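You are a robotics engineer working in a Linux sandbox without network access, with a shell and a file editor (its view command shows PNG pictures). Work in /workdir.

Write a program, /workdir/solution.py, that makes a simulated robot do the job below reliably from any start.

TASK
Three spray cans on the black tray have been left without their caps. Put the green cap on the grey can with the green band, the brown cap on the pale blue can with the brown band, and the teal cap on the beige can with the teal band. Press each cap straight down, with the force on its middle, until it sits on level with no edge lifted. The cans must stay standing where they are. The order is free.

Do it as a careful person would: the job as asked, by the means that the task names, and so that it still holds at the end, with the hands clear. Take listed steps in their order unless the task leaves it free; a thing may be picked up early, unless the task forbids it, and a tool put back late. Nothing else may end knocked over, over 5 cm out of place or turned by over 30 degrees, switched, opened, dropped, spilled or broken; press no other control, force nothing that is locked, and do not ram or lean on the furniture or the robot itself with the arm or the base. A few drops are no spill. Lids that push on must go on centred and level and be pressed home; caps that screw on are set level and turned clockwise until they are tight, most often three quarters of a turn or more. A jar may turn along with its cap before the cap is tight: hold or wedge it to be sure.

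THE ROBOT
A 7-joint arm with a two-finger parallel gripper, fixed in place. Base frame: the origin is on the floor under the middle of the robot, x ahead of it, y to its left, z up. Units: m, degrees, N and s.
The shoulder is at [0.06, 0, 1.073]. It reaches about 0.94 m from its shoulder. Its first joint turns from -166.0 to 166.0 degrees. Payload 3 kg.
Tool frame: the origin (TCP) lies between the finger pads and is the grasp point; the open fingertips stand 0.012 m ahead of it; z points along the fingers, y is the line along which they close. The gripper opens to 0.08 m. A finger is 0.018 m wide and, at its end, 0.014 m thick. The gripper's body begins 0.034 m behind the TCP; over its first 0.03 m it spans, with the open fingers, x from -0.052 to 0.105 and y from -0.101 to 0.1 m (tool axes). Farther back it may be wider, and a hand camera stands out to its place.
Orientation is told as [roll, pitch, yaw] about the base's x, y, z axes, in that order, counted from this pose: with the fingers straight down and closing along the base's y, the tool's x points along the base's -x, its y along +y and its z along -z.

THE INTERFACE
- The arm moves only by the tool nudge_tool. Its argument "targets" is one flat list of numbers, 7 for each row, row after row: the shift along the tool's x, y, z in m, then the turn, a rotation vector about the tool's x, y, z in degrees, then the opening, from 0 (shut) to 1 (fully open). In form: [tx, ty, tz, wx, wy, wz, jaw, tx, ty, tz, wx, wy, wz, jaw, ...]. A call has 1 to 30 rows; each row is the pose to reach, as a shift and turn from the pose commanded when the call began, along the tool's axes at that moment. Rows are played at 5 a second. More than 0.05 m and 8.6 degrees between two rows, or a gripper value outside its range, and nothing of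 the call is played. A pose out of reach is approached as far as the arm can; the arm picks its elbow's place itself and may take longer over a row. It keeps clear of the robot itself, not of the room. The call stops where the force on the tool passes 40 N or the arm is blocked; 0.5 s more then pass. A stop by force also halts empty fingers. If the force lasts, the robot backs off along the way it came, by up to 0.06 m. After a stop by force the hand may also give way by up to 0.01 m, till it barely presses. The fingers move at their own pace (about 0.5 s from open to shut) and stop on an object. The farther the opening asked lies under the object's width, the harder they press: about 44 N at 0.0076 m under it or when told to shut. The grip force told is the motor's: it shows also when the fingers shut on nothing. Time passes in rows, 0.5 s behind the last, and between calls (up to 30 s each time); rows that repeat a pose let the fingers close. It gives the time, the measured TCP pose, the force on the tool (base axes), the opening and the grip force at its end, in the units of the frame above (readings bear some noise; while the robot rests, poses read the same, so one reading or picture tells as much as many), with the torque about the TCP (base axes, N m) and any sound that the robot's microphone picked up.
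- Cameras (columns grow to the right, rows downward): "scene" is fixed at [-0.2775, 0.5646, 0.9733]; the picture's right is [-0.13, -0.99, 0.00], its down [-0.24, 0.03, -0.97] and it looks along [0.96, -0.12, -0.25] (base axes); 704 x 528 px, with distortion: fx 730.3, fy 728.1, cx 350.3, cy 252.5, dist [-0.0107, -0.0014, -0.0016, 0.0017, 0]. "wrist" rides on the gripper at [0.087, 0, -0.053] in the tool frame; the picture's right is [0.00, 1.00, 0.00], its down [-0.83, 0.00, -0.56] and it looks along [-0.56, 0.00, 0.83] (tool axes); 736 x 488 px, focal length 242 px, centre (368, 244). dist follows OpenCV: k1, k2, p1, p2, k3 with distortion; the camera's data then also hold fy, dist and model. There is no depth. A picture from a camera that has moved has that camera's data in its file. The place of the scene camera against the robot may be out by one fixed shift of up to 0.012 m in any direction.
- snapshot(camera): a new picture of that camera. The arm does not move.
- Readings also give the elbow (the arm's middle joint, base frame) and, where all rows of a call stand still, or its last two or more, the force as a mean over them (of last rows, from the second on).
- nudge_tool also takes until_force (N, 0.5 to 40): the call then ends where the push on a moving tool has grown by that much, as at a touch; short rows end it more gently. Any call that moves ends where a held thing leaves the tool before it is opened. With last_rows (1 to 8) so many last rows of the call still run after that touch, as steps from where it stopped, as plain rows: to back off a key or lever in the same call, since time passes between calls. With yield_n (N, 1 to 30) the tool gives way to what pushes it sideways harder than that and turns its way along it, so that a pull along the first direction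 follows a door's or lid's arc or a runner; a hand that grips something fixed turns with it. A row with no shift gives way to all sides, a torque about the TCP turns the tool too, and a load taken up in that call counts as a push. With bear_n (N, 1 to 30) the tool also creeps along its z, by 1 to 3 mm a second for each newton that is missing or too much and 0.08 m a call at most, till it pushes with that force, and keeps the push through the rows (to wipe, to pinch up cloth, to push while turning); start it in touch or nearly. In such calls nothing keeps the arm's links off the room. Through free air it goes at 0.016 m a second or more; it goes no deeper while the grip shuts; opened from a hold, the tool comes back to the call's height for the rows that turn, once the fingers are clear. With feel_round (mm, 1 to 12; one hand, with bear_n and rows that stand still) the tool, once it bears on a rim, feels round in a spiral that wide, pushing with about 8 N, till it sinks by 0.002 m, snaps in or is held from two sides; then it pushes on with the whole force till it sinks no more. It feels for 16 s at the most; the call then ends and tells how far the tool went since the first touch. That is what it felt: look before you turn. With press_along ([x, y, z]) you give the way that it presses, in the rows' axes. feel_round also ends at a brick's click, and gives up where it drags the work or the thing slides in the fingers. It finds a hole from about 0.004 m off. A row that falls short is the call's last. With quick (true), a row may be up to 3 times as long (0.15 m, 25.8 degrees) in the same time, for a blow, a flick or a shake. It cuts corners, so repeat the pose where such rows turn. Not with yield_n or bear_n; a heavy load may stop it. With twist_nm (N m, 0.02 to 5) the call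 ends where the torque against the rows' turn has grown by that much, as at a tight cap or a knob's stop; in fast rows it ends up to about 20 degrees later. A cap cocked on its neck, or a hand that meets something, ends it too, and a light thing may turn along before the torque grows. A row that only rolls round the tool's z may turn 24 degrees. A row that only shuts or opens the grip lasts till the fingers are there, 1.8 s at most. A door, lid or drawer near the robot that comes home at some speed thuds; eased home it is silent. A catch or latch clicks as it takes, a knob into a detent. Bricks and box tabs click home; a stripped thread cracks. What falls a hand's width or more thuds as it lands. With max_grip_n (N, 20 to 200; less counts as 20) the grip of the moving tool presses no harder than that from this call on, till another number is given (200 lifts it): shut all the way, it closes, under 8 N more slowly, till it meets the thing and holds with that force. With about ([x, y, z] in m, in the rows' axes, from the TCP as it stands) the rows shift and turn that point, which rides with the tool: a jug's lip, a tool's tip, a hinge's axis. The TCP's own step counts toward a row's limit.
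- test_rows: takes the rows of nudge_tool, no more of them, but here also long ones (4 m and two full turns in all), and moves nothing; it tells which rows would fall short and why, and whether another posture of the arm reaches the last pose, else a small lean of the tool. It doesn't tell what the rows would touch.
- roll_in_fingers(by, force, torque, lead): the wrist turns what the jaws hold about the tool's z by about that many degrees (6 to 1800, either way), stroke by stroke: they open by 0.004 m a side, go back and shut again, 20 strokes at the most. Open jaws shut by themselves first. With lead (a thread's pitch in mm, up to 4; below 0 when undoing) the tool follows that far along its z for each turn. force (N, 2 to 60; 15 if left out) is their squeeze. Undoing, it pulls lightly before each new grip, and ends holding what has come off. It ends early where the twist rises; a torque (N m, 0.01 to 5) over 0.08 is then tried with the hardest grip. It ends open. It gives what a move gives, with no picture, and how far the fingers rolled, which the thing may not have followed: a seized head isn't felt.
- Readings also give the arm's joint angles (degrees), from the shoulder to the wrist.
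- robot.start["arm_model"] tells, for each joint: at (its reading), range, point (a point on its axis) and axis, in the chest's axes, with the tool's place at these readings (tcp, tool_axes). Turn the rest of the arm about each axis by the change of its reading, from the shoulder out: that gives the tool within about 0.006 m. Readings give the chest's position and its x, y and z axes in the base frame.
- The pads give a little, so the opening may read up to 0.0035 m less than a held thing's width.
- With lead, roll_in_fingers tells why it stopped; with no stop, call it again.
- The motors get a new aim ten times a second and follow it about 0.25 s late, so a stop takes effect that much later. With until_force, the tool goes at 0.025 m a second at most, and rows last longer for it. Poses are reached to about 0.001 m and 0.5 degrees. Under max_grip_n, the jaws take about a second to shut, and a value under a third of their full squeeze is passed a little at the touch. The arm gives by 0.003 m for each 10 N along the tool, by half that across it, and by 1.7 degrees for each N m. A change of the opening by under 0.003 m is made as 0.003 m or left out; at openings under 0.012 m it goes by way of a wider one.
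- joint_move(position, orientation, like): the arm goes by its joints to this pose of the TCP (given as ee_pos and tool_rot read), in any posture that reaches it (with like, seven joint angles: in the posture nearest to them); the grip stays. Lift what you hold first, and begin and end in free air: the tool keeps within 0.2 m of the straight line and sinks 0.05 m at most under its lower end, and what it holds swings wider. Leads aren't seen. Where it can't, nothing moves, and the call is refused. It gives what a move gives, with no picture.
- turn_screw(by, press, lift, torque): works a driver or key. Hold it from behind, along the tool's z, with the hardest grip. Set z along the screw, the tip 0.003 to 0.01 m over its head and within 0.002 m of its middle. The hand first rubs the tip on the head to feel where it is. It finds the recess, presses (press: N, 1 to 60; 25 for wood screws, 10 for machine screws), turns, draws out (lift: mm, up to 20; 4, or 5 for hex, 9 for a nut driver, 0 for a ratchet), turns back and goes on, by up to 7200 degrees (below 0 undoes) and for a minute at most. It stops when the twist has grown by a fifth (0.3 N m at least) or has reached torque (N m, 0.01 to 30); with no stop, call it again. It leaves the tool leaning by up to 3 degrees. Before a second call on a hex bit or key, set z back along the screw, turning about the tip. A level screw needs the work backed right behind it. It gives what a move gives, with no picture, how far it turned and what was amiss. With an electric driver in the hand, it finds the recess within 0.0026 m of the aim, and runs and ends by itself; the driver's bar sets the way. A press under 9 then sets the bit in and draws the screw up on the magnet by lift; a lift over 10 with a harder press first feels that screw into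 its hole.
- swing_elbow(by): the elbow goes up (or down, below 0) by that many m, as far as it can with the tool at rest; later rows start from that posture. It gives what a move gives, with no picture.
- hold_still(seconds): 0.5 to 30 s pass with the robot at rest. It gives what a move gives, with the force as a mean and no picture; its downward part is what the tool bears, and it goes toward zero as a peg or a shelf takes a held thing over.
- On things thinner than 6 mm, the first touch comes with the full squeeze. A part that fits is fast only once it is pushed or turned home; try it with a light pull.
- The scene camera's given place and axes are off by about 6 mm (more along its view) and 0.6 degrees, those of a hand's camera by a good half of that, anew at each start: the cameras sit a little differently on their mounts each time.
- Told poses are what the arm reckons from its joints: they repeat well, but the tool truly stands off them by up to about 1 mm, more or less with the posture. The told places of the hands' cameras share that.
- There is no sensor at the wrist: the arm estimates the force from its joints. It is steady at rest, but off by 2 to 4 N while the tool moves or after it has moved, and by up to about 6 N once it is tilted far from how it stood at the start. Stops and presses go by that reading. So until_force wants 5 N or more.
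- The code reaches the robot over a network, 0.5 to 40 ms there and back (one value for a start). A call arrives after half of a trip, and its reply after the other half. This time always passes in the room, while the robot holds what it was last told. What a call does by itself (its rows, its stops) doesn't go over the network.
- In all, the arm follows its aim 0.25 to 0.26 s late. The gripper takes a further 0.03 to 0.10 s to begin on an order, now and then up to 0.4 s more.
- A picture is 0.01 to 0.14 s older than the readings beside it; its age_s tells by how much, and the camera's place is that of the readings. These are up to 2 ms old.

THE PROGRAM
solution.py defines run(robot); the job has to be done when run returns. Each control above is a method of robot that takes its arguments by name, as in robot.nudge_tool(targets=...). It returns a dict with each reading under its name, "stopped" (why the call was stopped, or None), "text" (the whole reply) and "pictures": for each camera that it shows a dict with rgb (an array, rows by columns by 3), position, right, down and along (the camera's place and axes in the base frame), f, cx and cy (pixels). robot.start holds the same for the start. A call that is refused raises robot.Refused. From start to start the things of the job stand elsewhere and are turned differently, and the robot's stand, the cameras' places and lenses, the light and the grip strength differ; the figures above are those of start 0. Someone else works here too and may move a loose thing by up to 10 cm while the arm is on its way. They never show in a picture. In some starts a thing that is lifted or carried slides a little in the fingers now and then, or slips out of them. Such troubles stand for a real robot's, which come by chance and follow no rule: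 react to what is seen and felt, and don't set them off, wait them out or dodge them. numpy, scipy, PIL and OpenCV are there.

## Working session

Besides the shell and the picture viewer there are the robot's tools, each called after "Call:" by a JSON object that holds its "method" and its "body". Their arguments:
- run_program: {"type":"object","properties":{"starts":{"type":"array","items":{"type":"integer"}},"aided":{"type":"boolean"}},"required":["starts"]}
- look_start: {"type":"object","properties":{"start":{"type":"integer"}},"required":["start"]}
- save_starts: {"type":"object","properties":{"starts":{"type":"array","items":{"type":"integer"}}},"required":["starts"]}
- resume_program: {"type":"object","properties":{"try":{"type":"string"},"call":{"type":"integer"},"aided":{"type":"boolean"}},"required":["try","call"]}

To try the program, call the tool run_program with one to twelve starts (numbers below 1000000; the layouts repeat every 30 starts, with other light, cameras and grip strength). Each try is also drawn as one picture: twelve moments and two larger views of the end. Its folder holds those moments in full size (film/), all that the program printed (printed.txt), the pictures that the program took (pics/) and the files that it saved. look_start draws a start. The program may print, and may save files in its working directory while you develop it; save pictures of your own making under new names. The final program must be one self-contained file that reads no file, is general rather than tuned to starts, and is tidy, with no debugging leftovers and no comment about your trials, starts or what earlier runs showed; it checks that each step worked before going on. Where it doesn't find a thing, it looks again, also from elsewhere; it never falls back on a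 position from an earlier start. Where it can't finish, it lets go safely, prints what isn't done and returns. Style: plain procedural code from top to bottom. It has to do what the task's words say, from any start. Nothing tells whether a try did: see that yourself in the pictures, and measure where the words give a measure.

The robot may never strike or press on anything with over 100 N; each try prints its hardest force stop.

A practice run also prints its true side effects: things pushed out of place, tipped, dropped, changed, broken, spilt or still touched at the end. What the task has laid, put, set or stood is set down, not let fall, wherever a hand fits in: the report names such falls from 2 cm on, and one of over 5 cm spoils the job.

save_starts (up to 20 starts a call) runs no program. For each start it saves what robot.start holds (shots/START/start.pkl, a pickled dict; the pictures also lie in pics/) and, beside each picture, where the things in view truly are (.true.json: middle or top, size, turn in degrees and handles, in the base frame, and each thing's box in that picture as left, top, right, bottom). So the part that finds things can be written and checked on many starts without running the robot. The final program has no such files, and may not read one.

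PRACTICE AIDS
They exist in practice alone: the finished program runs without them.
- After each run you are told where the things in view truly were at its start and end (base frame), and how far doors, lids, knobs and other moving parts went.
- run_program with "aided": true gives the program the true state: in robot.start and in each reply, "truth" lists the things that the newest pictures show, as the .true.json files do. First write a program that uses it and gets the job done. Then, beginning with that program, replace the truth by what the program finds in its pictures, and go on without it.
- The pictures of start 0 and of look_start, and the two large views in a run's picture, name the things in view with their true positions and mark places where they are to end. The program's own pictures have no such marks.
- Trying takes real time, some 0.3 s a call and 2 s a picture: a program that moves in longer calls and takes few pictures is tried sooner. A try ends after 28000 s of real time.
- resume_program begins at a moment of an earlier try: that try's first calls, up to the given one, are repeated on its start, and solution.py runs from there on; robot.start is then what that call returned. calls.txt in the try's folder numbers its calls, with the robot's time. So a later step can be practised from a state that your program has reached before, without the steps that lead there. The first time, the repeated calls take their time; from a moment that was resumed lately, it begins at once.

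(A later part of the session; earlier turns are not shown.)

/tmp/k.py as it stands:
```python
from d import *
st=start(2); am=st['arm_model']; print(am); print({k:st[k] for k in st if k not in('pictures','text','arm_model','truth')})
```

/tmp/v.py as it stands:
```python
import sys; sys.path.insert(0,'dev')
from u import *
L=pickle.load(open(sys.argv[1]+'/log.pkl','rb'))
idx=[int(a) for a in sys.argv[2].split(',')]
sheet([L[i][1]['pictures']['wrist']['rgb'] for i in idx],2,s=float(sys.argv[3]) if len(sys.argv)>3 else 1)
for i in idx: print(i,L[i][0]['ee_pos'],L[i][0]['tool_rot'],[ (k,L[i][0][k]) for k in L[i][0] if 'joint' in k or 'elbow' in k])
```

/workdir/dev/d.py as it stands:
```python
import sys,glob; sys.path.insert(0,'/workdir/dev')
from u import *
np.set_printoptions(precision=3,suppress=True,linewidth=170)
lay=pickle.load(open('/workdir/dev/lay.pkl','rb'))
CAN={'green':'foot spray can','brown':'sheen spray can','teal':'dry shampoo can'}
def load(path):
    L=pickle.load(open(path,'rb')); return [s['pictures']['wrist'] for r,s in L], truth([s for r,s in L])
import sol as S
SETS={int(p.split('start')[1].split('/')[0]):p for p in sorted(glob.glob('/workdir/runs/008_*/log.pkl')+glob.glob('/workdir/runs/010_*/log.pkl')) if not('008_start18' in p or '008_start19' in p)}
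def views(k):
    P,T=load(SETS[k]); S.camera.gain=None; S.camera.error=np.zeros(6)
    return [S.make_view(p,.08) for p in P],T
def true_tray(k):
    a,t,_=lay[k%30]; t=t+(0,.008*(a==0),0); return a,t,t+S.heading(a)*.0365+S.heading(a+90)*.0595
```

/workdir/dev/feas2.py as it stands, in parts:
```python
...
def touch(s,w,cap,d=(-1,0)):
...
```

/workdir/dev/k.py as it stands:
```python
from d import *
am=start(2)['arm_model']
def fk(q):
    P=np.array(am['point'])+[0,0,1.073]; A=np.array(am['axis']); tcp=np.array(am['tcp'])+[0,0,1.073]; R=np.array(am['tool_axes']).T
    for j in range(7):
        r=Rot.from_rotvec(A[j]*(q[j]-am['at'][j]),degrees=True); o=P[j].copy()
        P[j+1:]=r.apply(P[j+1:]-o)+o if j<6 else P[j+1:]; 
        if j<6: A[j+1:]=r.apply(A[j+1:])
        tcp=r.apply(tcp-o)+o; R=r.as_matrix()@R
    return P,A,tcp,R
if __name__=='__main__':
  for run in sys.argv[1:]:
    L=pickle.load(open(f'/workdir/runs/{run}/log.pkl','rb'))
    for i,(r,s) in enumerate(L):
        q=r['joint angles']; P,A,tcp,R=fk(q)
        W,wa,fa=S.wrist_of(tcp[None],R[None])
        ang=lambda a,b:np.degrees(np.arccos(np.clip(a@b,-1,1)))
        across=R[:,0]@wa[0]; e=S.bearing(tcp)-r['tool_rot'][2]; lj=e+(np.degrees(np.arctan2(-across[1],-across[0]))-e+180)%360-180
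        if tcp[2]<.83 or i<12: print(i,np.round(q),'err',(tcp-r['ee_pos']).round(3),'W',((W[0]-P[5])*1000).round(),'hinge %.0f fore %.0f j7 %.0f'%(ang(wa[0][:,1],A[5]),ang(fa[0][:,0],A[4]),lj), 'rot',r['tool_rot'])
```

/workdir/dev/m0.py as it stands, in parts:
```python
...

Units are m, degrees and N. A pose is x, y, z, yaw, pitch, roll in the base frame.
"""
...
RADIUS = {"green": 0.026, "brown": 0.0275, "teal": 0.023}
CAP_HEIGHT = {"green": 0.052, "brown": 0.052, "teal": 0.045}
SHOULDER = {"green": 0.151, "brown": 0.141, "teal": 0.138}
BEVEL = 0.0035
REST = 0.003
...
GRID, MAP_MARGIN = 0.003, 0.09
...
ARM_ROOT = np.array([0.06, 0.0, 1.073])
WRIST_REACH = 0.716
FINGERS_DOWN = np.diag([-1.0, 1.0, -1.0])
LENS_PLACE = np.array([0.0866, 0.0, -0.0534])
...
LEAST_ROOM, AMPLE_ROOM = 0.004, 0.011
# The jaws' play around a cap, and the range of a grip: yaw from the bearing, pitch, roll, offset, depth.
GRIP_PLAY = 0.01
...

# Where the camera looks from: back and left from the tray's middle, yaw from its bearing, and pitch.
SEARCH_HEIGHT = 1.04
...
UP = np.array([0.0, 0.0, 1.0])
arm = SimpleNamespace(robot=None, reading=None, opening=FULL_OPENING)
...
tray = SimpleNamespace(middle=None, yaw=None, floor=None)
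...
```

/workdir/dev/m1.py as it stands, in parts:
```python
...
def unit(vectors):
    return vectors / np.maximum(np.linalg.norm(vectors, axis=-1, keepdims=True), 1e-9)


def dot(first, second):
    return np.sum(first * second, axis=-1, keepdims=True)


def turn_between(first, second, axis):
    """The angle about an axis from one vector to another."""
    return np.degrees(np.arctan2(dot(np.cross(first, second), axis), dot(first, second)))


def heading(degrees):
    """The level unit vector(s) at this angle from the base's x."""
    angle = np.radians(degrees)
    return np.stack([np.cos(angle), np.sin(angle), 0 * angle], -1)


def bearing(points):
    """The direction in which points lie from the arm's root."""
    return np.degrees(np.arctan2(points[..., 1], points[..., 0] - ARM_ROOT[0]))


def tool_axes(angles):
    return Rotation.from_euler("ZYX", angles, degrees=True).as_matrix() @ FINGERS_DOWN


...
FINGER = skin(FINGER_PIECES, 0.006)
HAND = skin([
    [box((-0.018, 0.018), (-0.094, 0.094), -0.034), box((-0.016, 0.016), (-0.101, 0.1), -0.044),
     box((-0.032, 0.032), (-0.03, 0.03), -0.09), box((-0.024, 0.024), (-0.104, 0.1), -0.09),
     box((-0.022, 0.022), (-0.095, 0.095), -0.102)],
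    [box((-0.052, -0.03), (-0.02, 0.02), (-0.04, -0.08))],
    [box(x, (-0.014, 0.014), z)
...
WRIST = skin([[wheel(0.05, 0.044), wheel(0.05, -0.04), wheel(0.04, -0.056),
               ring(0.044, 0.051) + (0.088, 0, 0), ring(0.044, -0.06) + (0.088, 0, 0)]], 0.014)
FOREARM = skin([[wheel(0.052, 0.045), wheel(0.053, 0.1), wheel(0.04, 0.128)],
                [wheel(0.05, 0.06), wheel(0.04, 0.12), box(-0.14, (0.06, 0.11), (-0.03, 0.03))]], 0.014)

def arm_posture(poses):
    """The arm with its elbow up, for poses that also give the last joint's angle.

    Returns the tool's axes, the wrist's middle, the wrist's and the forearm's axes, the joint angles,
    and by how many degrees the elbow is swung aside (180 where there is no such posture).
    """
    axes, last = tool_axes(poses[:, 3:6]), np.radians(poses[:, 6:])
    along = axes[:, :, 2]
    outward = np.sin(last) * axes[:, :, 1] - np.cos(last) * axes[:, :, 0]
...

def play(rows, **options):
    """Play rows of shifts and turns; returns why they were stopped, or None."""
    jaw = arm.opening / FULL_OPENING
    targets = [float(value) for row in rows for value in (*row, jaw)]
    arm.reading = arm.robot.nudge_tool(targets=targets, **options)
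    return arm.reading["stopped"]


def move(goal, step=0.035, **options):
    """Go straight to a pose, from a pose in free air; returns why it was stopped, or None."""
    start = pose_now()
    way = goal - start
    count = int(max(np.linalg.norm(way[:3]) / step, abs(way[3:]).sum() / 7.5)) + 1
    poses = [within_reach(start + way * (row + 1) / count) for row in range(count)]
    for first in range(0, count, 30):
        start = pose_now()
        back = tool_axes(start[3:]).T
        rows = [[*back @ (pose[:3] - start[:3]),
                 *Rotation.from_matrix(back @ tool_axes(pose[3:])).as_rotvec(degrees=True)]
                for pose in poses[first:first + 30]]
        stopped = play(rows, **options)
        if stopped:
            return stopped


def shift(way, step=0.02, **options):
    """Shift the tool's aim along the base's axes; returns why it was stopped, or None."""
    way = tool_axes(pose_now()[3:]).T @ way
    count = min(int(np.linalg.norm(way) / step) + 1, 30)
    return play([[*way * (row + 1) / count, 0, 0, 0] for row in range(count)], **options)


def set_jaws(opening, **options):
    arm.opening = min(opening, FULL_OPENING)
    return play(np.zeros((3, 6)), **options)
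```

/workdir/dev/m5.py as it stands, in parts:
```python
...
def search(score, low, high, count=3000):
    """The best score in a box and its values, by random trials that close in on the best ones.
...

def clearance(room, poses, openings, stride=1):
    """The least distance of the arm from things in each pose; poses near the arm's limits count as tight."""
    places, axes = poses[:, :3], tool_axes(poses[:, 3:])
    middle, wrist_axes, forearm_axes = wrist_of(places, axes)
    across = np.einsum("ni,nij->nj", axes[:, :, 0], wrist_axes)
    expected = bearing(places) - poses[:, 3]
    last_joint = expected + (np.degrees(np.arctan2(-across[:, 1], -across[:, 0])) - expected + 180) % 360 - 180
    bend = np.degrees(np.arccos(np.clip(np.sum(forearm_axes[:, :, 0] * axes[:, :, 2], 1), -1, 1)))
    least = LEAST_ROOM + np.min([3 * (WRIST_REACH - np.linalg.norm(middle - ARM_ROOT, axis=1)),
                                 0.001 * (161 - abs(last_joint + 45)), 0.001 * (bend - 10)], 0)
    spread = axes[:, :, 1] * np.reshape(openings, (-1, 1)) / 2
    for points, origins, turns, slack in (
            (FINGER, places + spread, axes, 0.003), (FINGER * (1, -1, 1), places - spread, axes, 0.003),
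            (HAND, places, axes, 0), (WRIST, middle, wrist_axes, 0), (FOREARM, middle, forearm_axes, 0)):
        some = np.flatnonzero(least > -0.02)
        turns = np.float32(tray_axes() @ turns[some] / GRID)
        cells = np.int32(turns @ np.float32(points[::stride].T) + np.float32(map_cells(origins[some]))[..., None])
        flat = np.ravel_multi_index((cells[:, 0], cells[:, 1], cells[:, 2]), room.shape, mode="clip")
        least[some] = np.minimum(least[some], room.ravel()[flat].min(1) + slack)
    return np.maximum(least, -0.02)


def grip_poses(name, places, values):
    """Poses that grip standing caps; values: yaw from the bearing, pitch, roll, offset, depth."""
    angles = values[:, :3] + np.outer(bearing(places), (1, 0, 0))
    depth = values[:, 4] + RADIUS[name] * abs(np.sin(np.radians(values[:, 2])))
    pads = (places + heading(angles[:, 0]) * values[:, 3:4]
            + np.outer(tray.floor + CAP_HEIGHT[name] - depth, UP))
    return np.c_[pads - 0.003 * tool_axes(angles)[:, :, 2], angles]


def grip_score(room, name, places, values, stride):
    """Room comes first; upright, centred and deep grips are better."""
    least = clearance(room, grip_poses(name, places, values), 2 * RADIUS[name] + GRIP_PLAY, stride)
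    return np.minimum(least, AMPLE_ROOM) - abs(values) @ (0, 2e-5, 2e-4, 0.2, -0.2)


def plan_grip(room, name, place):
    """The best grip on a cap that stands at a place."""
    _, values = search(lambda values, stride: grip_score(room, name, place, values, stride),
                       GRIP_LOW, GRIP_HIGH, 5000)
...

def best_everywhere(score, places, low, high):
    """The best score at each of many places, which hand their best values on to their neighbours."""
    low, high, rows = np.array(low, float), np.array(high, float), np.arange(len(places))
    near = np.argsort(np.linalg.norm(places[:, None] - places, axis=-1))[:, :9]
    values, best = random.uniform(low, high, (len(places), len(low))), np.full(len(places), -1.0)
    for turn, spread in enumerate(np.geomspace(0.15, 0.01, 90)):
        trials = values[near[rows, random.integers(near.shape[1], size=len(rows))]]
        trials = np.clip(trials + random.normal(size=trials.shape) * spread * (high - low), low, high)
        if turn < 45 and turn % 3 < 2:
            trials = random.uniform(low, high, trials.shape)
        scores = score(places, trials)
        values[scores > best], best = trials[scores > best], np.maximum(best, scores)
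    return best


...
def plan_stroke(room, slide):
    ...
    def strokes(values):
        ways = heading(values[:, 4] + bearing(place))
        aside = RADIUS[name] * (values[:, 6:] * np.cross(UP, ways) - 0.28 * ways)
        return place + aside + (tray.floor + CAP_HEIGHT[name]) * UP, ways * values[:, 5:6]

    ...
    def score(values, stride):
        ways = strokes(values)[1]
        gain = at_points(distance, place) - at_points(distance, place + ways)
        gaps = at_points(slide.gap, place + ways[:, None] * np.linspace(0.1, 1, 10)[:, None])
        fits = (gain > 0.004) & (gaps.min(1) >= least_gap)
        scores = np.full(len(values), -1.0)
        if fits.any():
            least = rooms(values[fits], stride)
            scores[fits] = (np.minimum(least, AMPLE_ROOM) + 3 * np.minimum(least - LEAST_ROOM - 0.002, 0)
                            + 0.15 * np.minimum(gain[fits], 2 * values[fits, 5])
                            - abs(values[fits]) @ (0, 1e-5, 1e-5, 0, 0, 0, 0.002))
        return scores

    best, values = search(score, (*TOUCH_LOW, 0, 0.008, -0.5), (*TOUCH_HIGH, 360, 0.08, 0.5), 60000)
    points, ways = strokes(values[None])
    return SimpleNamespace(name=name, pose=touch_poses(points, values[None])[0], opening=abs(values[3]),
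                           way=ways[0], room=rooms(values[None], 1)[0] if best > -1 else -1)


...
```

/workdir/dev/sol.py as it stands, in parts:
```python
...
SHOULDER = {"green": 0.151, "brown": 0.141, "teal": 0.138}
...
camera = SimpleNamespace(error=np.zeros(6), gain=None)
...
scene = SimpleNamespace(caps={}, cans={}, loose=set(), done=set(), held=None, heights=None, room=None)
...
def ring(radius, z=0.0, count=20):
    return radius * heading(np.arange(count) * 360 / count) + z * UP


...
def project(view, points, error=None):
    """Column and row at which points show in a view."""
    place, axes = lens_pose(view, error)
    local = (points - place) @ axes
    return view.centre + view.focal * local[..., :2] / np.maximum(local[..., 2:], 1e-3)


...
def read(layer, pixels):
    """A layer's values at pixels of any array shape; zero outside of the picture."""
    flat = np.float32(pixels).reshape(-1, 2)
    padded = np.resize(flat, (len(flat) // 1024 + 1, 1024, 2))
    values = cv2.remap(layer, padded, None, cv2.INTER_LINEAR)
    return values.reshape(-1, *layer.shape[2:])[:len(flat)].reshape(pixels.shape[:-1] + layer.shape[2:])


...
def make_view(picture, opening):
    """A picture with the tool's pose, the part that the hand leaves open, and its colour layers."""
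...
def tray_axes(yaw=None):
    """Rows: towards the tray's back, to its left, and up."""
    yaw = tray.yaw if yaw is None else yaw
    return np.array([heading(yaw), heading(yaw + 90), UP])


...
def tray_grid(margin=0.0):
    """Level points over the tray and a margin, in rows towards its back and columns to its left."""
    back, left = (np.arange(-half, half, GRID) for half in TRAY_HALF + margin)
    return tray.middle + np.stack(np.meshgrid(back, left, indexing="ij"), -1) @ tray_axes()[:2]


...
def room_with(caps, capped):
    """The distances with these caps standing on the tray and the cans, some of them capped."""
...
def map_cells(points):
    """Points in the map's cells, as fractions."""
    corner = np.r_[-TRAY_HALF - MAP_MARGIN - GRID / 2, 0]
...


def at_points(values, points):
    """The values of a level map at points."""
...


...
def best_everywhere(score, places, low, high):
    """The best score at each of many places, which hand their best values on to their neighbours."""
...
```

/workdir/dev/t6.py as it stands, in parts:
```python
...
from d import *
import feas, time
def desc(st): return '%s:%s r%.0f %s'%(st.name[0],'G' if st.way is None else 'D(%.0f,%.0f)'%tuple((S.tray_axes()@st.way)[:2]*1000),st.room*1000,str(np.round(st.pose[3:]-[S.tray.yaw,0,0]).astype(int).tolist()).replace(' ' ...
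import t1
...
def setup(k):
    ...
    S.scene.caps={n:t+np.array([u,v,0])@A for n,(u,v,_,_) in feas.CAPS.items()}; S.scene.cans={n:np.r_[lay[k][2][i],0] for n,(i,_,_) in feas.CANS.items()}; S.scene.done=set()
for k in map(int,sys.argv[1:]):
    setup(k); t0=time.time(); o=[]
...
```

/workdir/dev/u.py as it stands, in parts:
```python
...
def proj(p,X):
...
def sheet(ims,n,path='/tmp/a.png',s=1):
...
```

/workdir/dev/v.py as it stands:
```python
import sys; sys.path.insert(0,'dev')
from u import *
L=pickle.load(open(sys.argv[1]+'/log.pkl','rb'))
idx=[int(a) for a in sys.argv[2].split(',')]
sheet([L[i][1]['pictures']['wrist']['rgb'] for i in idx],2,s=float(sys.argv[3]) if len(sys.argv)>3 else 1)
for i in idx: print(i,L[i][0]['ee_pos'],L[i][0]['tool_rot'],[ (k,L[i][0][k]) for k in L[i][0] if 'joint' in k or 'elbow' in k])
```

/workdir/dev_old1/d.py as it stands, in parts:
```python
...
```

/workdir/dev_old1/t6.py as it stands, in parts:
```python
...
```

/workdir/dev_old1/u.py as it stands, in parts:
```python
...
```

```bash
cd /workdir/dev; for b in .0025 .003 .004; do echo BEVEL $b; sed "s/^rng=/S.BEVEL=$b; rng=/" t11.py > /tmp/t11b.py; cp /tmp/t11b.py t11b.py; python t11b.py 011_start32 011_start38 | grep -E " (28|30) green| (15|16|17|18) green| (23|26|29) teal" | cut -c1-85; done; rm t11b.py
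```

```text
BEVEL .0025
011_start32 28 green held 0 [0.1 0.8 0. ] pitch -30.9 tilt 0.6 q0.76 | [-0.2  0.6  0.
011_start32 30 green held 51 [-0.1  0.9  0.4] pitch -30.9 tilt 50.8 q0.78 | [0.1 0.7 
011_start38 15 green held 0 [-0.9  0.5 -0.3] pitch -24.7 tilt 0.2 q0.75 | [-1.4  0.1 
011_start38 16 green held 1 [-1.  -0.3 -1.1] pitch -24.9 tilt 1.4 q0.76 | [-1.2 -0.3 
011_start38 17 green held 2 [-0.9 -0.3 -0.6] pitch -32.1 tilt 9.1 q0.74 | [-1.3 -0.1 
011_start38 18 green oncan 0 [1.2 1.1 1.4] tilt 0.5 q0.78 | [0.5 0.3 3.2] tilt 1.5 q0
011_start38 23 teal held 0 [-1.   0.1 -0.4] pitch -0.0 tilt 0.6 q0.67 | [-1.5 -0.  -0
011_start38 26 teal held 39 [-0.2  0.7 -1.3] pitch -0.1 tilt 39.8 q0.67 | [-0.4  0.7 
011_start38 29 teal oncan 27 [0.7 1.  1.2] tilt 27.4 q0.74 | [1.2 0.6 0.6] tilt 27.2 
BEVEL .003
011_start32 28 green held 0 [0.2 0.7 0.1] pitch -32.1 tilt 1.3 q0.76 | [ 0.1  0.6 -0.
011_start32 30 green held 51 [0.1 0.7 0.1] pitch -30.9 tilt 50.8 q0.79 | [ 0.2  0.6 -
011_start38 15 green held 0 [-1.4  0.6  1.4] pitch -28.8 tilt 3.8 q0.75 | [-1.5  0.7 
011_start38 16 green held 1 [-1.2 -0.3  0.2] pitch -28.6 tilt 2.8 q0.76 | [-0.9 -0.1 
011_start38 17 green held 2 [-1.4  0.  -1. ] pitch -25.1 tilt 2.2 q0.76 | [-1.5  0.1 
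011_start38 18 green oncan 0 [1.  0.9 2.3] tilt 0.2 q0.78 | [1.  0.6 2.5] tilt 0.1 q0
011_start38 23 teal held 0 [-0.9  0.1 -0.5] pitch -0.3 tilt 0.8 q0.69 | [-0.8  0.1 -0
011_start38 26 teal held 39 [ 0.2  0.5 -1.6] pitch 0.1 tilt 39.6 q0.68 | [-0.4  0.7 -
011_start38 29 teal oncan 27 [0.4 1.4 2. ] tilt 27.2 q0.74 | [0.5 1.1 1.8] tilt 27.0 
BEVEL .004
011_start32 28 green held 0 [0.1 0.6 0.2] pitch -33.5 tilt 2.7 q0.72 | [ 0.3  0.5 -0.
011_start32 30 green held 51 [ 0.3  0.8 -0.1] pitch -32.3 tilt 52.3 q0.75 | [0.3 0.7 
011_start38 15 green held 0 [-1.5  0.5  1.5] pitch -29.1 tilt 4.1 q0.73 | [-1.2  0.4 
011_start38 16 green held 1 [-1.2  0.   0.2] pitch -29.1 tilt 3.3 q0.74 | [-1.6 -0.5 
011_start38 17 green held 2 [-1.6 -0.2  0.4] pitch -29.1 tilt 6.2 q0.75 | [-1.5 -0.1 
011_start38 18 green oncan 0 [0.9 0.7 3.2] tilt 1.0 q0.76 | [0.8 0.7 3.2] tilt 1.1 q0
011_start38 23 teal held 0 [-0.8  0.1 -1.1] pitch 0.1 tilt 0.5 q0.64 | [-0.6  0.1 -1.
011_start38 26 teal held 39 [ 0.7  0.5 -2.2] pitch 1.2 tilt 38.5 q0.64 | [ 0.5  0.6 -
011_start38 29 teal oncan 27 [0.8 0.8 1.2] tilt 27.7 q0.72 | [0.2 1.5 2.5] tilt 28.5 
```

```bash
cd /workdir/dev
python - <<'E'
s=open('m0.py').read()
s=s.replace("BEVEL = 0.0035","BEVEL = 0.003")
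s=s.replace("WRIST_REACH = 0.716\n","WRIST_REACH, ELBOW_SWING = 0.716, 35\n")
a=s.index("# The jaws' play"); b=s.index("# Where the camera")
s=s[:a]+'''# The jaws' play around a cap, and the range of a grip: yaw from the bearing, pitch, roll, the forearm's
# slant, and the pads' offset and depth.
GRIP_PLAY = 0.01
GRIP_LOW, GRIP_HIGH = (-150, -45, -10, -0.35, -0.005, 0.006), (240, 45, 10, 0.35, 0.005, 0.013)
# The range of a touch: the same up to the slant, then the opening, whose sign tells which finger.
TOUCH_LOW, TOUCH_HIGH = (-150, -45, -45, -0.35, -0.08), (240, 45, 45, 0.35, 0.08)

'''+s[b:]
s=s.replace("A pose is x, y, z, yaw, pitch, roll in the base frame.","A pose is x, y, z, yaw, pitch, roll in the base frame, and the angle of the\nlast joint, which settles the arm's posture.")
open('m0.py','w').write(s)

s=open('m1.py').read()
a=s.index('def arm_posture'); b=s.index('def play(')
s=s[:a]+'''def make_poses(places, angles, slant=0.0):
    """Poses whose last joint suits a forearm that slants so much to the side."""
    axes = tool_axes(angles)
    line = unit(places - 0.207 * axes[:, :, 2] - ARM_ROOT)
    side = unit(np.cross(UP, line))
    x, y, _ = np.einsum("ni,nij->jn", line - 0.5 * np.cross(line, side) + slant * side, axes)
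    lowest = bearing(places) - angles[:, 0] - 180
    return np.c_[places, angles, lowest + (np.degrees(np.arctan2(y, -x)) - lowest) % 360]


def posture(poses):
    """How the arm stands in poses; swing is the elbow's turn from upright, 180 where it cannot stand so."""
    axes, last = tool_axes(poses[:, 3:6]), np.radians(poses[:, 6:])
    along = axes[:, :, 2]
    outward = np.sin(last) * axes[:, :, 1] - np.cos(last) * axes[:, :, 0]
    hinge = np.cross(outward, along)
    wrist = poses[:, :3] - 0.207 * along - 0.088 * outward

    stretch = np.linalg.norm(wrist - ARM_ROOT, axis=1, keepdims=True)
    line = (wrist - ARM_ROOT) / stretch
    side = unit(np.cross(UP, line))
    over = np.cross(line, side)
    upper, lower = (np.arccos(np.clip((near ** 2 + stretch ** 2 - far ** 2) / (2 * near * stretch), -1, 1)) + kink
                    for near, far, kink in ((0.3266, 0.3928, 0.2554), (0.3928, 0.3266, 0.2116)))
    sine = dot(line, hinge) / np.tan(lower) / np.hypot(dot(over, hinge), dot(side, hinge))
    swing = np.arcsin(np.clip(sine, -1, 1)) - np.arctan2(dot(over, hinge), dot(side, hinge))
    bulge = np.cos(swing) * over + np.sin(swing) * side
    return SimpleNamespace(
        axes=axes, outward=outward, hinge=hinge, wrist=wrist, stretch=stretch[:, 0],
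        upper_arm=line * np.cos(upper) + bulge * np.sin(upper), elbow_axis=np.cross(bulge, line),
        forearm=line * np.cos(lower) - bulge * np.sin(lower),
        swing=np.where(abs(sine) < 0.9, abs(np.degrees(swing)), 180)[:, 0])


def joints_of(pose):
    """The joints' angles in a pose, their axes, and a point on each axis."""
    links = posture(pose[None])
    axes = np.vstack([UP, unit(np.cross(UP, links.upper_arm)), links.upper_arm, links.elbow_axis,
                      links.forearm, links.hinge, links.axes[:, :, 2]])
    before, after = np.vstack([(0, 1, 0), axes[:5]]), axes[1:]
    angles = np.degrees(np.arctan2(dot(np.cross(before, after), axes[:6]), dot(before, after)))
    elbow = ARM_ROOT + 0.316 * axes[2] + 0.0825 * np.cross(axes[3], axes[2])
    return np.r_[angles[:, 0], pose[6]], axes, np.vstack([[ARM_ROOT] * 3, elbow, links.wrist, links.wrist, pose[:3]])


def shifted(pose, way):
    """The pose after a straight shift, which the arm makes with the least motion of its joints."""
    pose = pose.copy()
    for _ in range(10):
        _, axes, points = joints_of(pose)
        rates = np.linalg.pinv(np.c_[np.cross(axes, pose[:3] - points), axes].T)
        pose += np.r_[way, 0, 0, 0, np.degrees(rates[6, :3] @ way)] / 10
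    return pose


def within_reach(place, angles):
    """The place, drawn in towards the robot as far as the arm needs with the tool at these angles."""
    while posture(make_poses(place[None], np.array([angles]))).stretch > WRIST_REACH + 0.001:
        place = place + 0.002 * unit((ARM_ROOT - place) * (1, 1, 0.1))
    return place


# ---------------------------------------------------------------- moving

def pose_now():
    """The measured pose, its yaw counted as the last joint turns."""
    place, last = np.array(arm.reading["ee_pos"], float), arm.reading["joint angles"][6]
    roll, pitch, yaw = arm.reading["tool_rot"]
    lowest = bearing(place) - last - 180
    return np.r_[place, lowest + (yaw - lowest) % 360, pitch, roll, last]


'''+s[b:]
a=s.index('def turn_between'); b=s.index('def heading'); s=s[:a]+s[b:]
a=s.index('def move('); b=s.index('def set_jaws')
s=s[:a]+'''def move(goal, step=0.035, **options):
    """Go straight to a pose, from a pose in free air; returns why it was stopped, or None."""
    start, goal = pose_now()[:6], goal[:6]
    count = int(max(np.linalg.norm((goal - start)[:3]) / step, abs(goal - start)[3:].sum() / 7.5)) + 1
    poses = np.linspace(start, goal, count + 1)[1:]
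    for pose in poses[:-1]:
        pose[:3] = within_reach(pose[:3], pose[3:])
    for first in range(0, count, 30):
        start = pose_now()
        back = tool_axes(start[3:6]).T
        rows = [[*back @ (pose[:3] - start[:3]),
                 *Rotation.from_matrix(back @ tool_axes(pose[3:])).as_rotvec(degrees=True)]
                for pose in poses[first:first + 30]]
        stopped = play(rows, **options)
        if stopped:
            return stopped


def shift(way, step=0.02, **options):
    """Shift the tool's aim along the base's axes; returns why it was stopped, or None."""
    way = tool_axes(pose_now()[3:6]).T @ way
    count = min(int(np.linalg.norm(way) / step) + 1, 30)
    return play([[*way * (row + 1) / count, 0, 0, 0] for row in range(count)], **options)


'''+s[b:]
open('m1.py','w').write(s)

s=open('m5.py').read()
a=s.index('def clearance'); b=s.index('def best_everywhere')
s=s[:a]+'''def clearance(room, poses, openings, stride=1):
    """The least distance of the arm from things in each pose; poses near the arm's limits count as tight."""
    links = posture(poses)
    places, axes, along = poses[:, :3], links.axes, links.axes[:, :, 2]
    bend = dot(np.cross(links.forearm, along), links.hinge)[:, 0]
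    least = LEAST_ROOM + np.min([3 * (WRIST_REACH - links.stretch), 0.001 * (ELBOW_SWING - links.swing),
                                 0.001 * (156 - abs(poses[:, 6] + 45)), 0.05 * (bend + 0.3)], 0)
    spread = axes[:, :, 1] * np.reshape(openings, (-1, 1)) / 2
    wrist_axes = np.stack([links.outward, links.hinge, along], -1)
    forearm_axes = np.stack([links.forearm, links.hinge, np.cross(links.forearm, links.hinge)], -1)
    for points, origins, turns, slack in (
            (FINGER, places + spread, axes, 0.003), (FINGER * (1, -1, 1), places - spread, axes, 0.003),
            (HAND, places, axes, 0), (WRIST, links.wrist, wrist_axes, -0.002),
            (FOREARM, links.wrist, forearm_axes, -0.004)):
        some = np.flatnonzero(least > -0.02)
        turns = np.float32(tray_axes() @ turns[some] / GRID)
        cells = np.int32(turns @ np.float32(points[::stride].T) + np.float32(map_cells(origins[some]))[..., None])
        flat = np.ravel_multi_index((cells[:, 0], cells[:, 1], cells[:, 2]), room.shape, mode="clip")
        least[some] = np.minimum(least[some], room.ravel()[flat].min(1) + slack)
    return np.maximum(least, -0.02)


def grip_poses(name, places, values):
    """Poses that grip standing caps, for rows of values in the range of a grip."""
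    angles = values[:, :3] + np.outer(bearing(places), (1, 0, 0))
    depth = values[:, 5] + RADIUS[name] * abs(np.sin(np.radians(values[:, 2])))
    pads = (places + heading(angles[:, 0]) * values[:, 4:5]
            + np.outer(tray.floor + CAP_HEIGHT[name] - depth, UP))
    return make_poses(pads - 0.003 * tool_axes(angles)[:, :, 2], angles, values[:, 3:4])


def grip_score(room, name, places, values, stride):
    """Room comes first; upright, centred and deep grips are better."""
    least = clearance(room, grip_poses(name, places, values), 2 * RADIUS[name] + GRIP_PLAY, stride)
    return np.minimum(least, AMPLE_ROOM) - abs(values) @ (0, 2e-5, 2e-4, 0.002, 0.2, -0.2)


def plan_grip(room, name, place):
    """The best grip on a cap that stands at a place."""
    _, values = search(lambda values, stride: grip_score(room, name, place, values, stride),
                       GRIP_LOW, GRIP_HIGH, 12000)
    poses, opening = grip_poses(name, place, values[None]), 2 * RADIUS[name] + GRIP_PLAY
    return SimpleNamespace(name=name, pose=poses[0], opening=opening, way=None,
                           room=clearance(room, poses, opening)[0])


def touch_poses(points, values):
    """Poses in which one fingertip rests on points, for rows of values in the range of a touch."""
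    angles = values[:, :3] + np.outer(bearing(points), (1, 0, 0))
    axes = tool_axes(angles)
    tips = np.c_[-np.tanh(30 * axes[:, 2, :2]) * (0.008, 0.006), np.full(len(axes), 0.012)]
    tips[:, 1] += values[:, 4] / 2 + 0.007 * np.sign(values[:, 4])
    return make_poses(points - np.einsum("nij,nj->ni", axes, tips), angles, values[:, 3:4])


def touch_clearance(room, name, points, values, stride=1):
    """The clearance of such touches on a cap's top, which the other finger must not meet."""
    poses, openings = touch_poses(points, values), abs(values[:, 4])
    lowest = tool_axes(poses[:, 3:6])[:, 2, 1] * np.sign(values[:, 4]) < -0.08
    return np.where(lowest | (openings > 2 * RADIUS[name] + 0.012), clearance(room, poses, openings, stride), -0.02)


'''+s[b:]
s=s.replace("ways = heading(values[:, 4] + bearing(place))","ways = heading(values[:, 5] + bearing(place))").replace("(values[:, 6:] * np.cross","(values[:, 7:] * np.cross").replace("ways * values[:, 5:6]","ways * values[:, 6:7]").replace("2 * values[fits, 5]","2 * values[fits, 6]").replace("(0, 1e-5, 1e-5, 0, 0, 0, 0.002)","(0, 1e-5, 1e-5, 0.002, 0, 0, 0, 0.002)").replace("opening=abs(values[3])","opening=abs(values[4])")
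open('m5.py','w').write(s)
E
./mk.sh; cat > t9.py <<'E'
from d import *
import k
L=pickle.load(open(f'/workdir/runs/011_start32/log.pkl','rb'))
for i in (12,14,27,5,8):
    r=L[i][0]; S.arm.reading=r; p=S.pose_now(); print(S.joints_of(p)[0].round(1),r['joint angles'],'nominal q7',S.make_poses(p[None,:3],p[None,3:6])[0,6].round(),'swing',S.posture(p[None]).swing, S.posture(S.make_poses(p[None,:3],p[None,3:6])).swing)
S.arm.reading=L[12][0]; p=S.pose_now(); print(S.shifted(p,np.array([0,0,-.203])))
S.arm.reading=L[14][0]; p=S.pose_now()
for w in ([.06,0,0],[0,-.06,0],[-.06,0,0]):
    w=np.array(w); e=S.shifted(p,w); n=S.make_poses(np.array([p[:3],e[:3]]),np.array([p[3:6]]*2))[:,6]; print(w,e[6]-p[6],n[1]-n[0])
E
python t9.py; sed -i 's/st.pose\[3:\]-\[S.tray.yaw,0,0\]/np.r_[st.pose[3:6]-[S.tray.yaw,0,0],S.posture(st.pose[None]).swing]/' t6.py; (timeout 570 python t6.py 29 1 2 8 11 > /tmp/p1.txt 2>&1 &) ; timeout 570 python t6.py 18 19 5 13 14; cat /tmp/p1.txt
```

```text
[ 42.7  47.9  12.   88.8  20.3  21.8 -54.3] [42.7, 48.0, 12.1, 88.8, 20.2, 21.8, -54.3] nominal q7 -54.0 swing [8.959] [9.002]
[ 43.1  76.3  14.2  69.6  19.3  13.3 -59.7] [43.2, 76.3, 14.1, 69.6, 19.5, 13.2, -59.7] nominal q7 -70.0 swing [15.063] [6.524]
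[ 45.7  76.   11.1  67.6  36.8  16.3 -77.7] [45.6, 76.1, 11.2, 67.6, 36.6, 16.2, -77.7] nominal q7 -82.0 swing [11.653] [6.877]
[  37.7   46.    24.3   97.3  -30.7   22.6 -170.4] [37.6, 46.0, 24.4, 97.3, -30.8, 22.6, -170.4] nominal q7 -193.0 swing [17.325] [2.105]
[ 55.7  38.9  -6.1  99.2 -16.8  38.8 -95.3] [55.7, 38.9, -6.1, 99.1, -16.7, 38.8, -95.3] nominal q7 -98.0 swing [3.812] [6.655]
[  0.523   0.62    0.648  86.    -28.4    -0.4   -60.398]
[0.06 0.   0.  ] 0.8296542080228662 -2.814421485117947
[ 0.   -0.06  0.  ] -7.431787934350567 -5.924180515144343
[-0.06  0.    0.  ] 0.42296797784251794 3.515361216159789
18 FAIL 47s g:D(-7,34) r11 [36,-21,-1,20] t:D(10,5) r7 [117,-13,-12,30] t:G r9 [30,-1,-1,7] g:D(0,-15) r9 [40,-25,10,8] g:D(-8,5) r11 [33,-24,8,7] g:D(-10,3) r11 [43,-15,0,10] g:D(-3,-19) r10 [35,-16,10,18] g:D(-9,27) r12 [35,-15,5,21] g:D(-8,-4) r7 [28,-23,21,26] g:D(-18,7) r7 [44,-12,-9,1] g:G r12 [33,-4,4,4]
19 ok 11s t:G r11 [-130,19,-1,21] g:D(-26,-13) r12 [-13,-28,-9,22] g:G r10 [-20,-19,-1,2] b:D(-47,10) r13 [43,-23,1,26] b:G r11 [59,-10,-4,8]
5 ok 9s t:G r11 [7,7,3,10] g:G r4 [48,-14,-3,24] b:D(-0,22) r12 [46,-18,-13,19] b:G r12 [45,-13,0,7]
13 ok 11s t:G r11 [16,6,0,3] g:D(-23,-8) r10 [7,-23,29,3] g:G r11 [-9,0,2,5] b:D(-12,19) r18 [39,-18,13,6] b:G r12 [45,-6,-1,11]
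14 ok 7s g:G r8 [16,-22,4,23] t:G r12 [-77,5,-1,1] b:D(-14,12) r9 [38,-13,-23,8] b:G r10 [45,-6,-1,15]
29 FAIL 12s t:G r8 [96,1,-3,7] b:D(-50,41) r6 [50,-27,-3,16] b:G r12 [42,-12,0,7]
1 FAIL 14s t:G r10 [-68,-10,-2,21] g:D(-20,54) r9 [9,-23,19,28] g:D(-21,7) r7 [-76,11,12,17] g:G r9 [-124,26,-1,7] b:D(-5,13) r4 [154,24,2,6]
2 ok 4s t:G r14 [2,0,0,11] g:G r12 [44,-30,1,12] b:G r7 [-114,20,5,18]
8 ok 3s t:G r14 [-15,0,0,4] g:G r12 [44,-30,0,4] b:G r7 [-111,21,3,12]
11 ok 20s t:G r11 [115,4,0,13] g:D(-26,14) r8 [14,-34,24,4] g:D(-10,-9) r13 [2,-23,27,22] g:G r9 [56,-22,-1,23] b:D(-2,26) r12 [-140,27,-8,18] b:D(-15,43) r12 [62,-20,-2,12] b:D(-23,10) r12 [84,-12,-9,8] b:D(-24,-3) r12 [9,-20,20,8] b:G r11 [-105,13,2,25]
```

```bash
cd /workdir/dev; python - <<'E'
s=open('t6.py').read()
a=s.index('for k in map(int')
open('t6.py','w').write(s[:a]+'if __name__=="__main__":\n'+''.join('  '+l for l in s[a:].splitlines(True)))
E
cat > t12.py <<'E'
from t6 import *
def maps(k,name,capped,caps):
    setup(k); room=S.room_with({n:S.scene.caps[n] for n in caps},capped); grid=S.tray_grid(S.MAP_MARGIN)
    gap=(S.ndimage.distance_transform_edt(room[:,:,8]>0)-.5)*S.GRID-S.RADIUS[name]
    lat=S.tray.middle+.012*np.mgrid[-15:10,-15:10].reshape(2,-1).T@S.tray_axes()[:2]; pl=lat[S.at_points(gap,lat)>-.015]
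    top=(S.tray.floor+S.CAP_HEIGHT[name])*S.UP
    t=np.max([S.best_everywhere(lambda p,v:S.touch_clearance(room,name,p+top,v,2),pl,S.TOUCH_LOW,S.TOUCH_HIGH) for _ in range(3)],0)
    g=np.max([S.best_everywhere(lambda p,v:S.grip_score(room,name,p,v,2),pl,S.GRIP_LOW,S.GRIP_HIGH) for _ in range(3)],0)
    out=[]
    for val in (t,g):
        im=np.repeat(np.uint8((room<0).sum(2).clip(0,75)*3)[...,None],3,2); im=cv2.resize(im,None,fx=4,fy=4,interpolation=cv2.INTER_NEAREST)
        px=lambda p:tuple(np.int32(S.map_cells(p)[1::-1]*4))
        for p,x in zip(pl,val): cv2.circle(im,px(p),6,(0,200,0) if x>.009 else (220,220,0) if x>.005 else (255,128,0) if x>.002 else (200,0,0) if x>-.004 else (70,0,0),-1)
        for n,p in S.scene.caps.items(): cv2.circle(im,px(p),int(S.RADIUS[n]/.003*4),(0,255,255),1)
        c=S.scene.caps['teal']; cv2.line(im,px(c),px(c+S.unit((S.ARM_ROOT-c)*(1,1,0))*.3),(80,80,255),2)
        out.append(im[100:660,100:700][::-1,::-1])
    return out
ims=[]
for k in map(int,sys.argv[1:]):
    ims+=maps(k,'brown',set(),[])+maps(k,'brown',{'teal','green'},[])
sheet(ims,4,s=.62)
E
time python t12.py 29 1 18
```

```text
real	0m23.570s
user	0m23.823s
sys	0m0.351s
```

View /tmp/a.png

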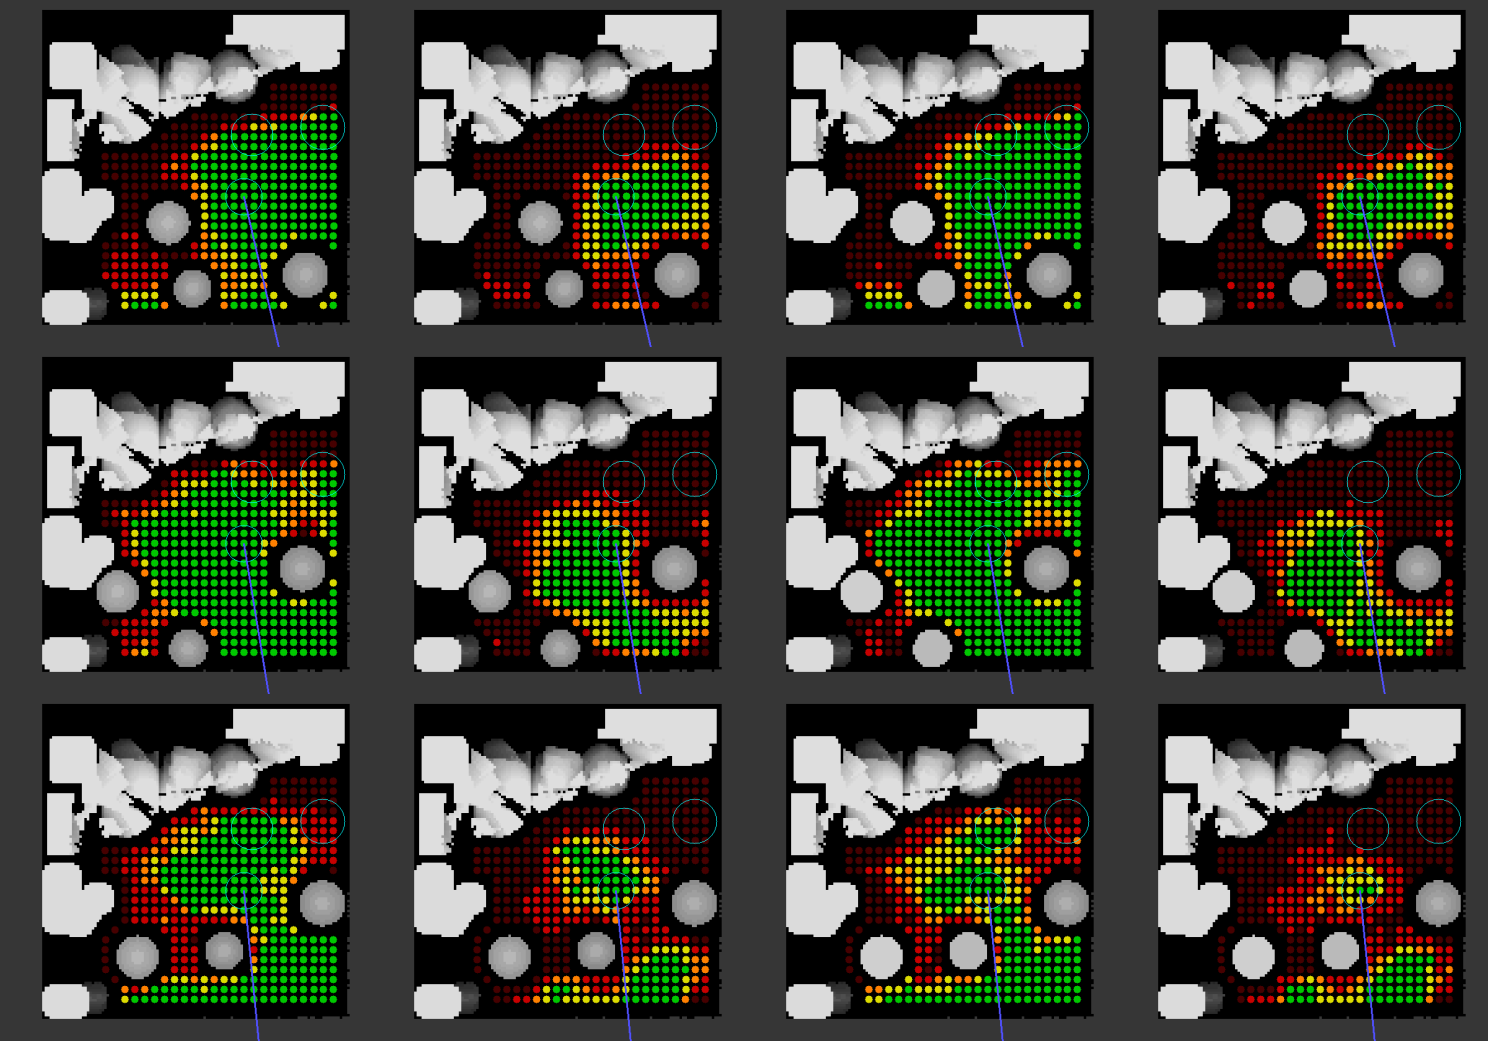

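```bash
cd /workdir/dev; cat > t13.py <<'E'
from t6 import *
def parts(room,pose,op):
    l=S.posture(pose[None]); ax=l.axes[0]; al=ax[:,2]; o={}
    for nm,pts,org,R in (('f+',S.FINGER,pose[:3]+ax[:,1]*op/2,ax),('f-',S.FINGER*(1,-1,1),pose[:3]-ax[:,1]*op/2,ax),('hand',S.HAND,pose[:3],ax),('wrist',S.WRIST,l.wrist[0],np.c_[l.outward[0],l.hinge[0],al]),('fore',S.FOREARM,l.wrist[0],np.c_[l.forearm[0],l.hinge[0],np.cross(l.forearm[0],l.hinge[0])])):
        W=org+pts@R.T; c=np.clip(S.map_cells(W).astype(int),0,np.array(room.shape)-1); d=room[c[:,0],c[:,1],c[:,2]]; j=d.argmin()
        if d[j]<.015: o[nm]='%.0f@%s p%s'%(d[j]*1000,((W[j]-S.scene.caps['teal']-[0,0,.566])@S.tray_axes().T*1000).round().astype(int).tolist(),(pts[j]*1000).round().astype(int).tolist())
    return 'stretch %.4f swing %.0f q %s'%(l.stretch[0],l.swing[0],S.joints_of(pose)[0].round().astype(int).tolist())+str(o)
k,name=int(sys.argv[1]),sys.argv[2]
setup(k); room=S.room_with({},set()); p=S.scene.caps[name]+(S.tray.floor+S.CAP_HEIGHT[name])*S.UP
print({n:((c-S.scene.caps['teal'])@S.tray_axes().T).round(3) for n,c in S.scene.cans.items()})
for sw,reach,tilt,sl in ((35,.716,45,.35),(35,.718,45,.35),(60,.716,45,.9),(35,.716,60,.35),(60,.718,60,.9)):
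    S.ELBOW_SWING=sw; S.WRIST_REACH=reach
    r=[S.search(lambda v,st:S.touch_clearance(room,name,p,v,st),(-150,-tilt,-tilt,-sl,-.08),(240,tilt,tilt,sl,.08),40000) for _ in range(3)]
    b,v=max(r,key=lambda x:x[0]); print((sw,reach,tilt),[round(x[0]*1000,1) for x in r],v.round(2),parts(room,S.touch_poses(p,v[None])[0],abs(v[4])))
E
python t13.py 18 brown; python t13.py 29 green
```

```text
{'green': array([-0.08 ,  0.128,  0.   ]), 'brown': array([-0.015, -0.095,  0.   ]), 'teal': array([-0.073,  0.024,  0.   ])}
(35, 0.716, 45) [np.float64(1.0), np.float64(-0.8), np.float64(-0.3)] [180.82  26.92  -6.71   0.03   0.08] stretch 0.7165 swing 4 q [48, 94, -3, 37, 20, 23, -193]{'hand': '1@[3, -82, 151] p[-36, 26, -111]', 'wrist': '13@[-72, 4, 179] p[-15, 44, 48]', 'fore': '8@[-74, 22, 180] p[36, 61, -37]'}
(35, 0.718, 45) [np.float64(2.7), np.float64(1.1), np.float64(1.6)] [  1.32 -28.88  -2.61  -0.03   0.08] stretch 0.7181 swing 8 q [43, 96, -7, 34, 12, 21, -8]{'f-': '2@[81, -187, 55] p[9, 0, 12]', 'hand': '3@[15, -101, 131] p[31, 42, -90]', 'wrist': '10@[-23, -91, 186] p[45, 43, 51]', 'fore': '11@[-78, 4, 172] p[21, 128, -34]'}
(60, 0.716, 45) [np.float64(0.4), np.float64(-0.6), np.float64(-1.1)] [  5.5  -27.31 -11.63  -0.05   0.08] stretch 0.7172 swing 6 q [38, 94, 5, 36, -28, 23, 13]{'f-': '10@[96, -200, 79] p[-9, -14, 12]', 'hand': '0@[0, -106, 151] p[37, 22, -111]', 'wrist': '13@[-33, -90, 182] p[45, 43, 51]'}
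(35, 0.716, 60) [np.float64(-1.8), np.float64(1.0), np.float64(0.5)] [175.98  27.22 -10.01   0.07   0.08] stretch 0.7166 swing 5 q [45, 94, 4, 37, 10, 22, -187]{'f-': '14@[101, 7, 76] p[9, -14, 12]', 'hand': '1@[3, -83, 151] p[-36, 26, -111]', 'wrist': '13@[-31, -100, 184] p[44, -44, 50]', 'fore': '8@[-76, 14, 179] p[36, 61, -37]'}
(60, 0.718, 60) [np.float64(1.1), np.float64(-0.1), np.float64(1.0)] [  5.48 -29.85  -5.77  -0.05   0.07] stretch 0.7177 swing 13 q [45, 96, -12, 35, 16, 20, -12]{'f-': '4@[100, -196, 69] p[-9, -14, 12]', 'hand': '1@[4, -114, 137] p[36, 26, -100]', 'wrist': '11@[-25, -100, 184] p[45, 28, 51]', 'fore': '5@[-78, 10, 168] p[21, 128, -34]'}
{'green': array([-0.032,  0.091,  0.   ]), 'brown': array([-0.095, -0.075,  0.   ]), 'teal': array([-0.111,  0.062,  0.   ])}
(35, 0.716, 45) [np.float64(12.2), np.float64(15.4), np.float64(15.0)] [-22.69 -38.91 -18.29  -0.3    0.08] stretch 0.7071 swing 16 q [64, 87, -15, 48, -45, 30, 76]{}
(35, 0.718, 45) [np.float64(14.8), np.float64(13.2), np.float64(11.5)] [-19.93 -37.66 -20.26  -0.26   0.07] stretch 0.7110 swing 4 q [58, 88, -3, 44, -58, 35, 75]{}
(60, 0.716, 45) [np.float64(13.2), np.float64(12.3), np.float64(14.7)] [139.22  30.53   4.74  -0.07  -0.08] stretch 0.7116 swing 14 q [50, 88, 13, 44, -60, 39, -101]{'hand': '15@[-58, -95, 147] p[-23, 98, -95]'}
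(35, 0.716, 60) [np.float64(11.5), np.float64(14.1), np.float64(13.0)] [-32.24 -35.28 -10.63  -0.17   0.07] stretch 0.7104 swing 1 q [56, 87, 1, 45, -55, 35, 78]{'hand': '14@[-61, -77, 158] p[31, -87, -111]'}
(60, 0.718, 60) [np.float64(14.0), np.float64(10.9), np.float64(12.7)] [144.5   26.65   5.67  -0.04  -0.08] stretch 0.7145 swing 20 q [47, 91, 19, 40, -59, 40, -112]{}
```

```bash
cd /workdir/dev; cat > t14.py <<'E'
from d import *
import re
ims=[]
for p,i,n in (('011_start32',28,'green'),('011_start38',25,'brown'),('011_start38',23,'teal'),('011_start38',20,'brown')):
    L=pickle.load(open(f'/workdir/runs/{p}/log.pkl','rb')); S.camera.gain=None
    S.camera.error=np.array(eval(re.search(r'cam (\[.*?\])',open(f'/workdir/runs/{p}/trace.txt').read()).group(1)))/1000
    r,s=L[i]; v=S.make_view(s['pictures']['wrist'],r['gripper_width']); t={t['name']:t for t in s['truth']}[CAN[n]]; c=np.array(t['centre'])*(1,1,0)+[0,0,.566]
    im=cv2.resize(np.uint8(np.clip(v.rgb*1.2,0,255)),None,fx=5,fy=5,interpolation=cv2.INTER_CUBIC); R=S.RADIUS[n]; sh=S.SHOULDER[n]
    for rad,z,col in [(R,0,(255,0,0))]+[((R-.0035)*np.cos(a),.017*np.sin(a),(0,255,0)) for a in (.4,.8,1.1)]+[(.0065,.031,(0,0,255))]:
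        for q in S.project(v,c+S.ring(rad,sh+z,60)): cv2.circle(im,tuple(np.int32((q+.5)*5)),1,col,-1)
    m=np.int32(S.project(v,c+[0,0,sh+.01])*5); im=np.pad(im,((300,300),(300,300),(0,0))); ims.append(im[m[1]:m[1]+600,m[0]:m[0]+600])
sheet(ims,2,s=.9)
E
python t14.py
```

```text
(no output)
```

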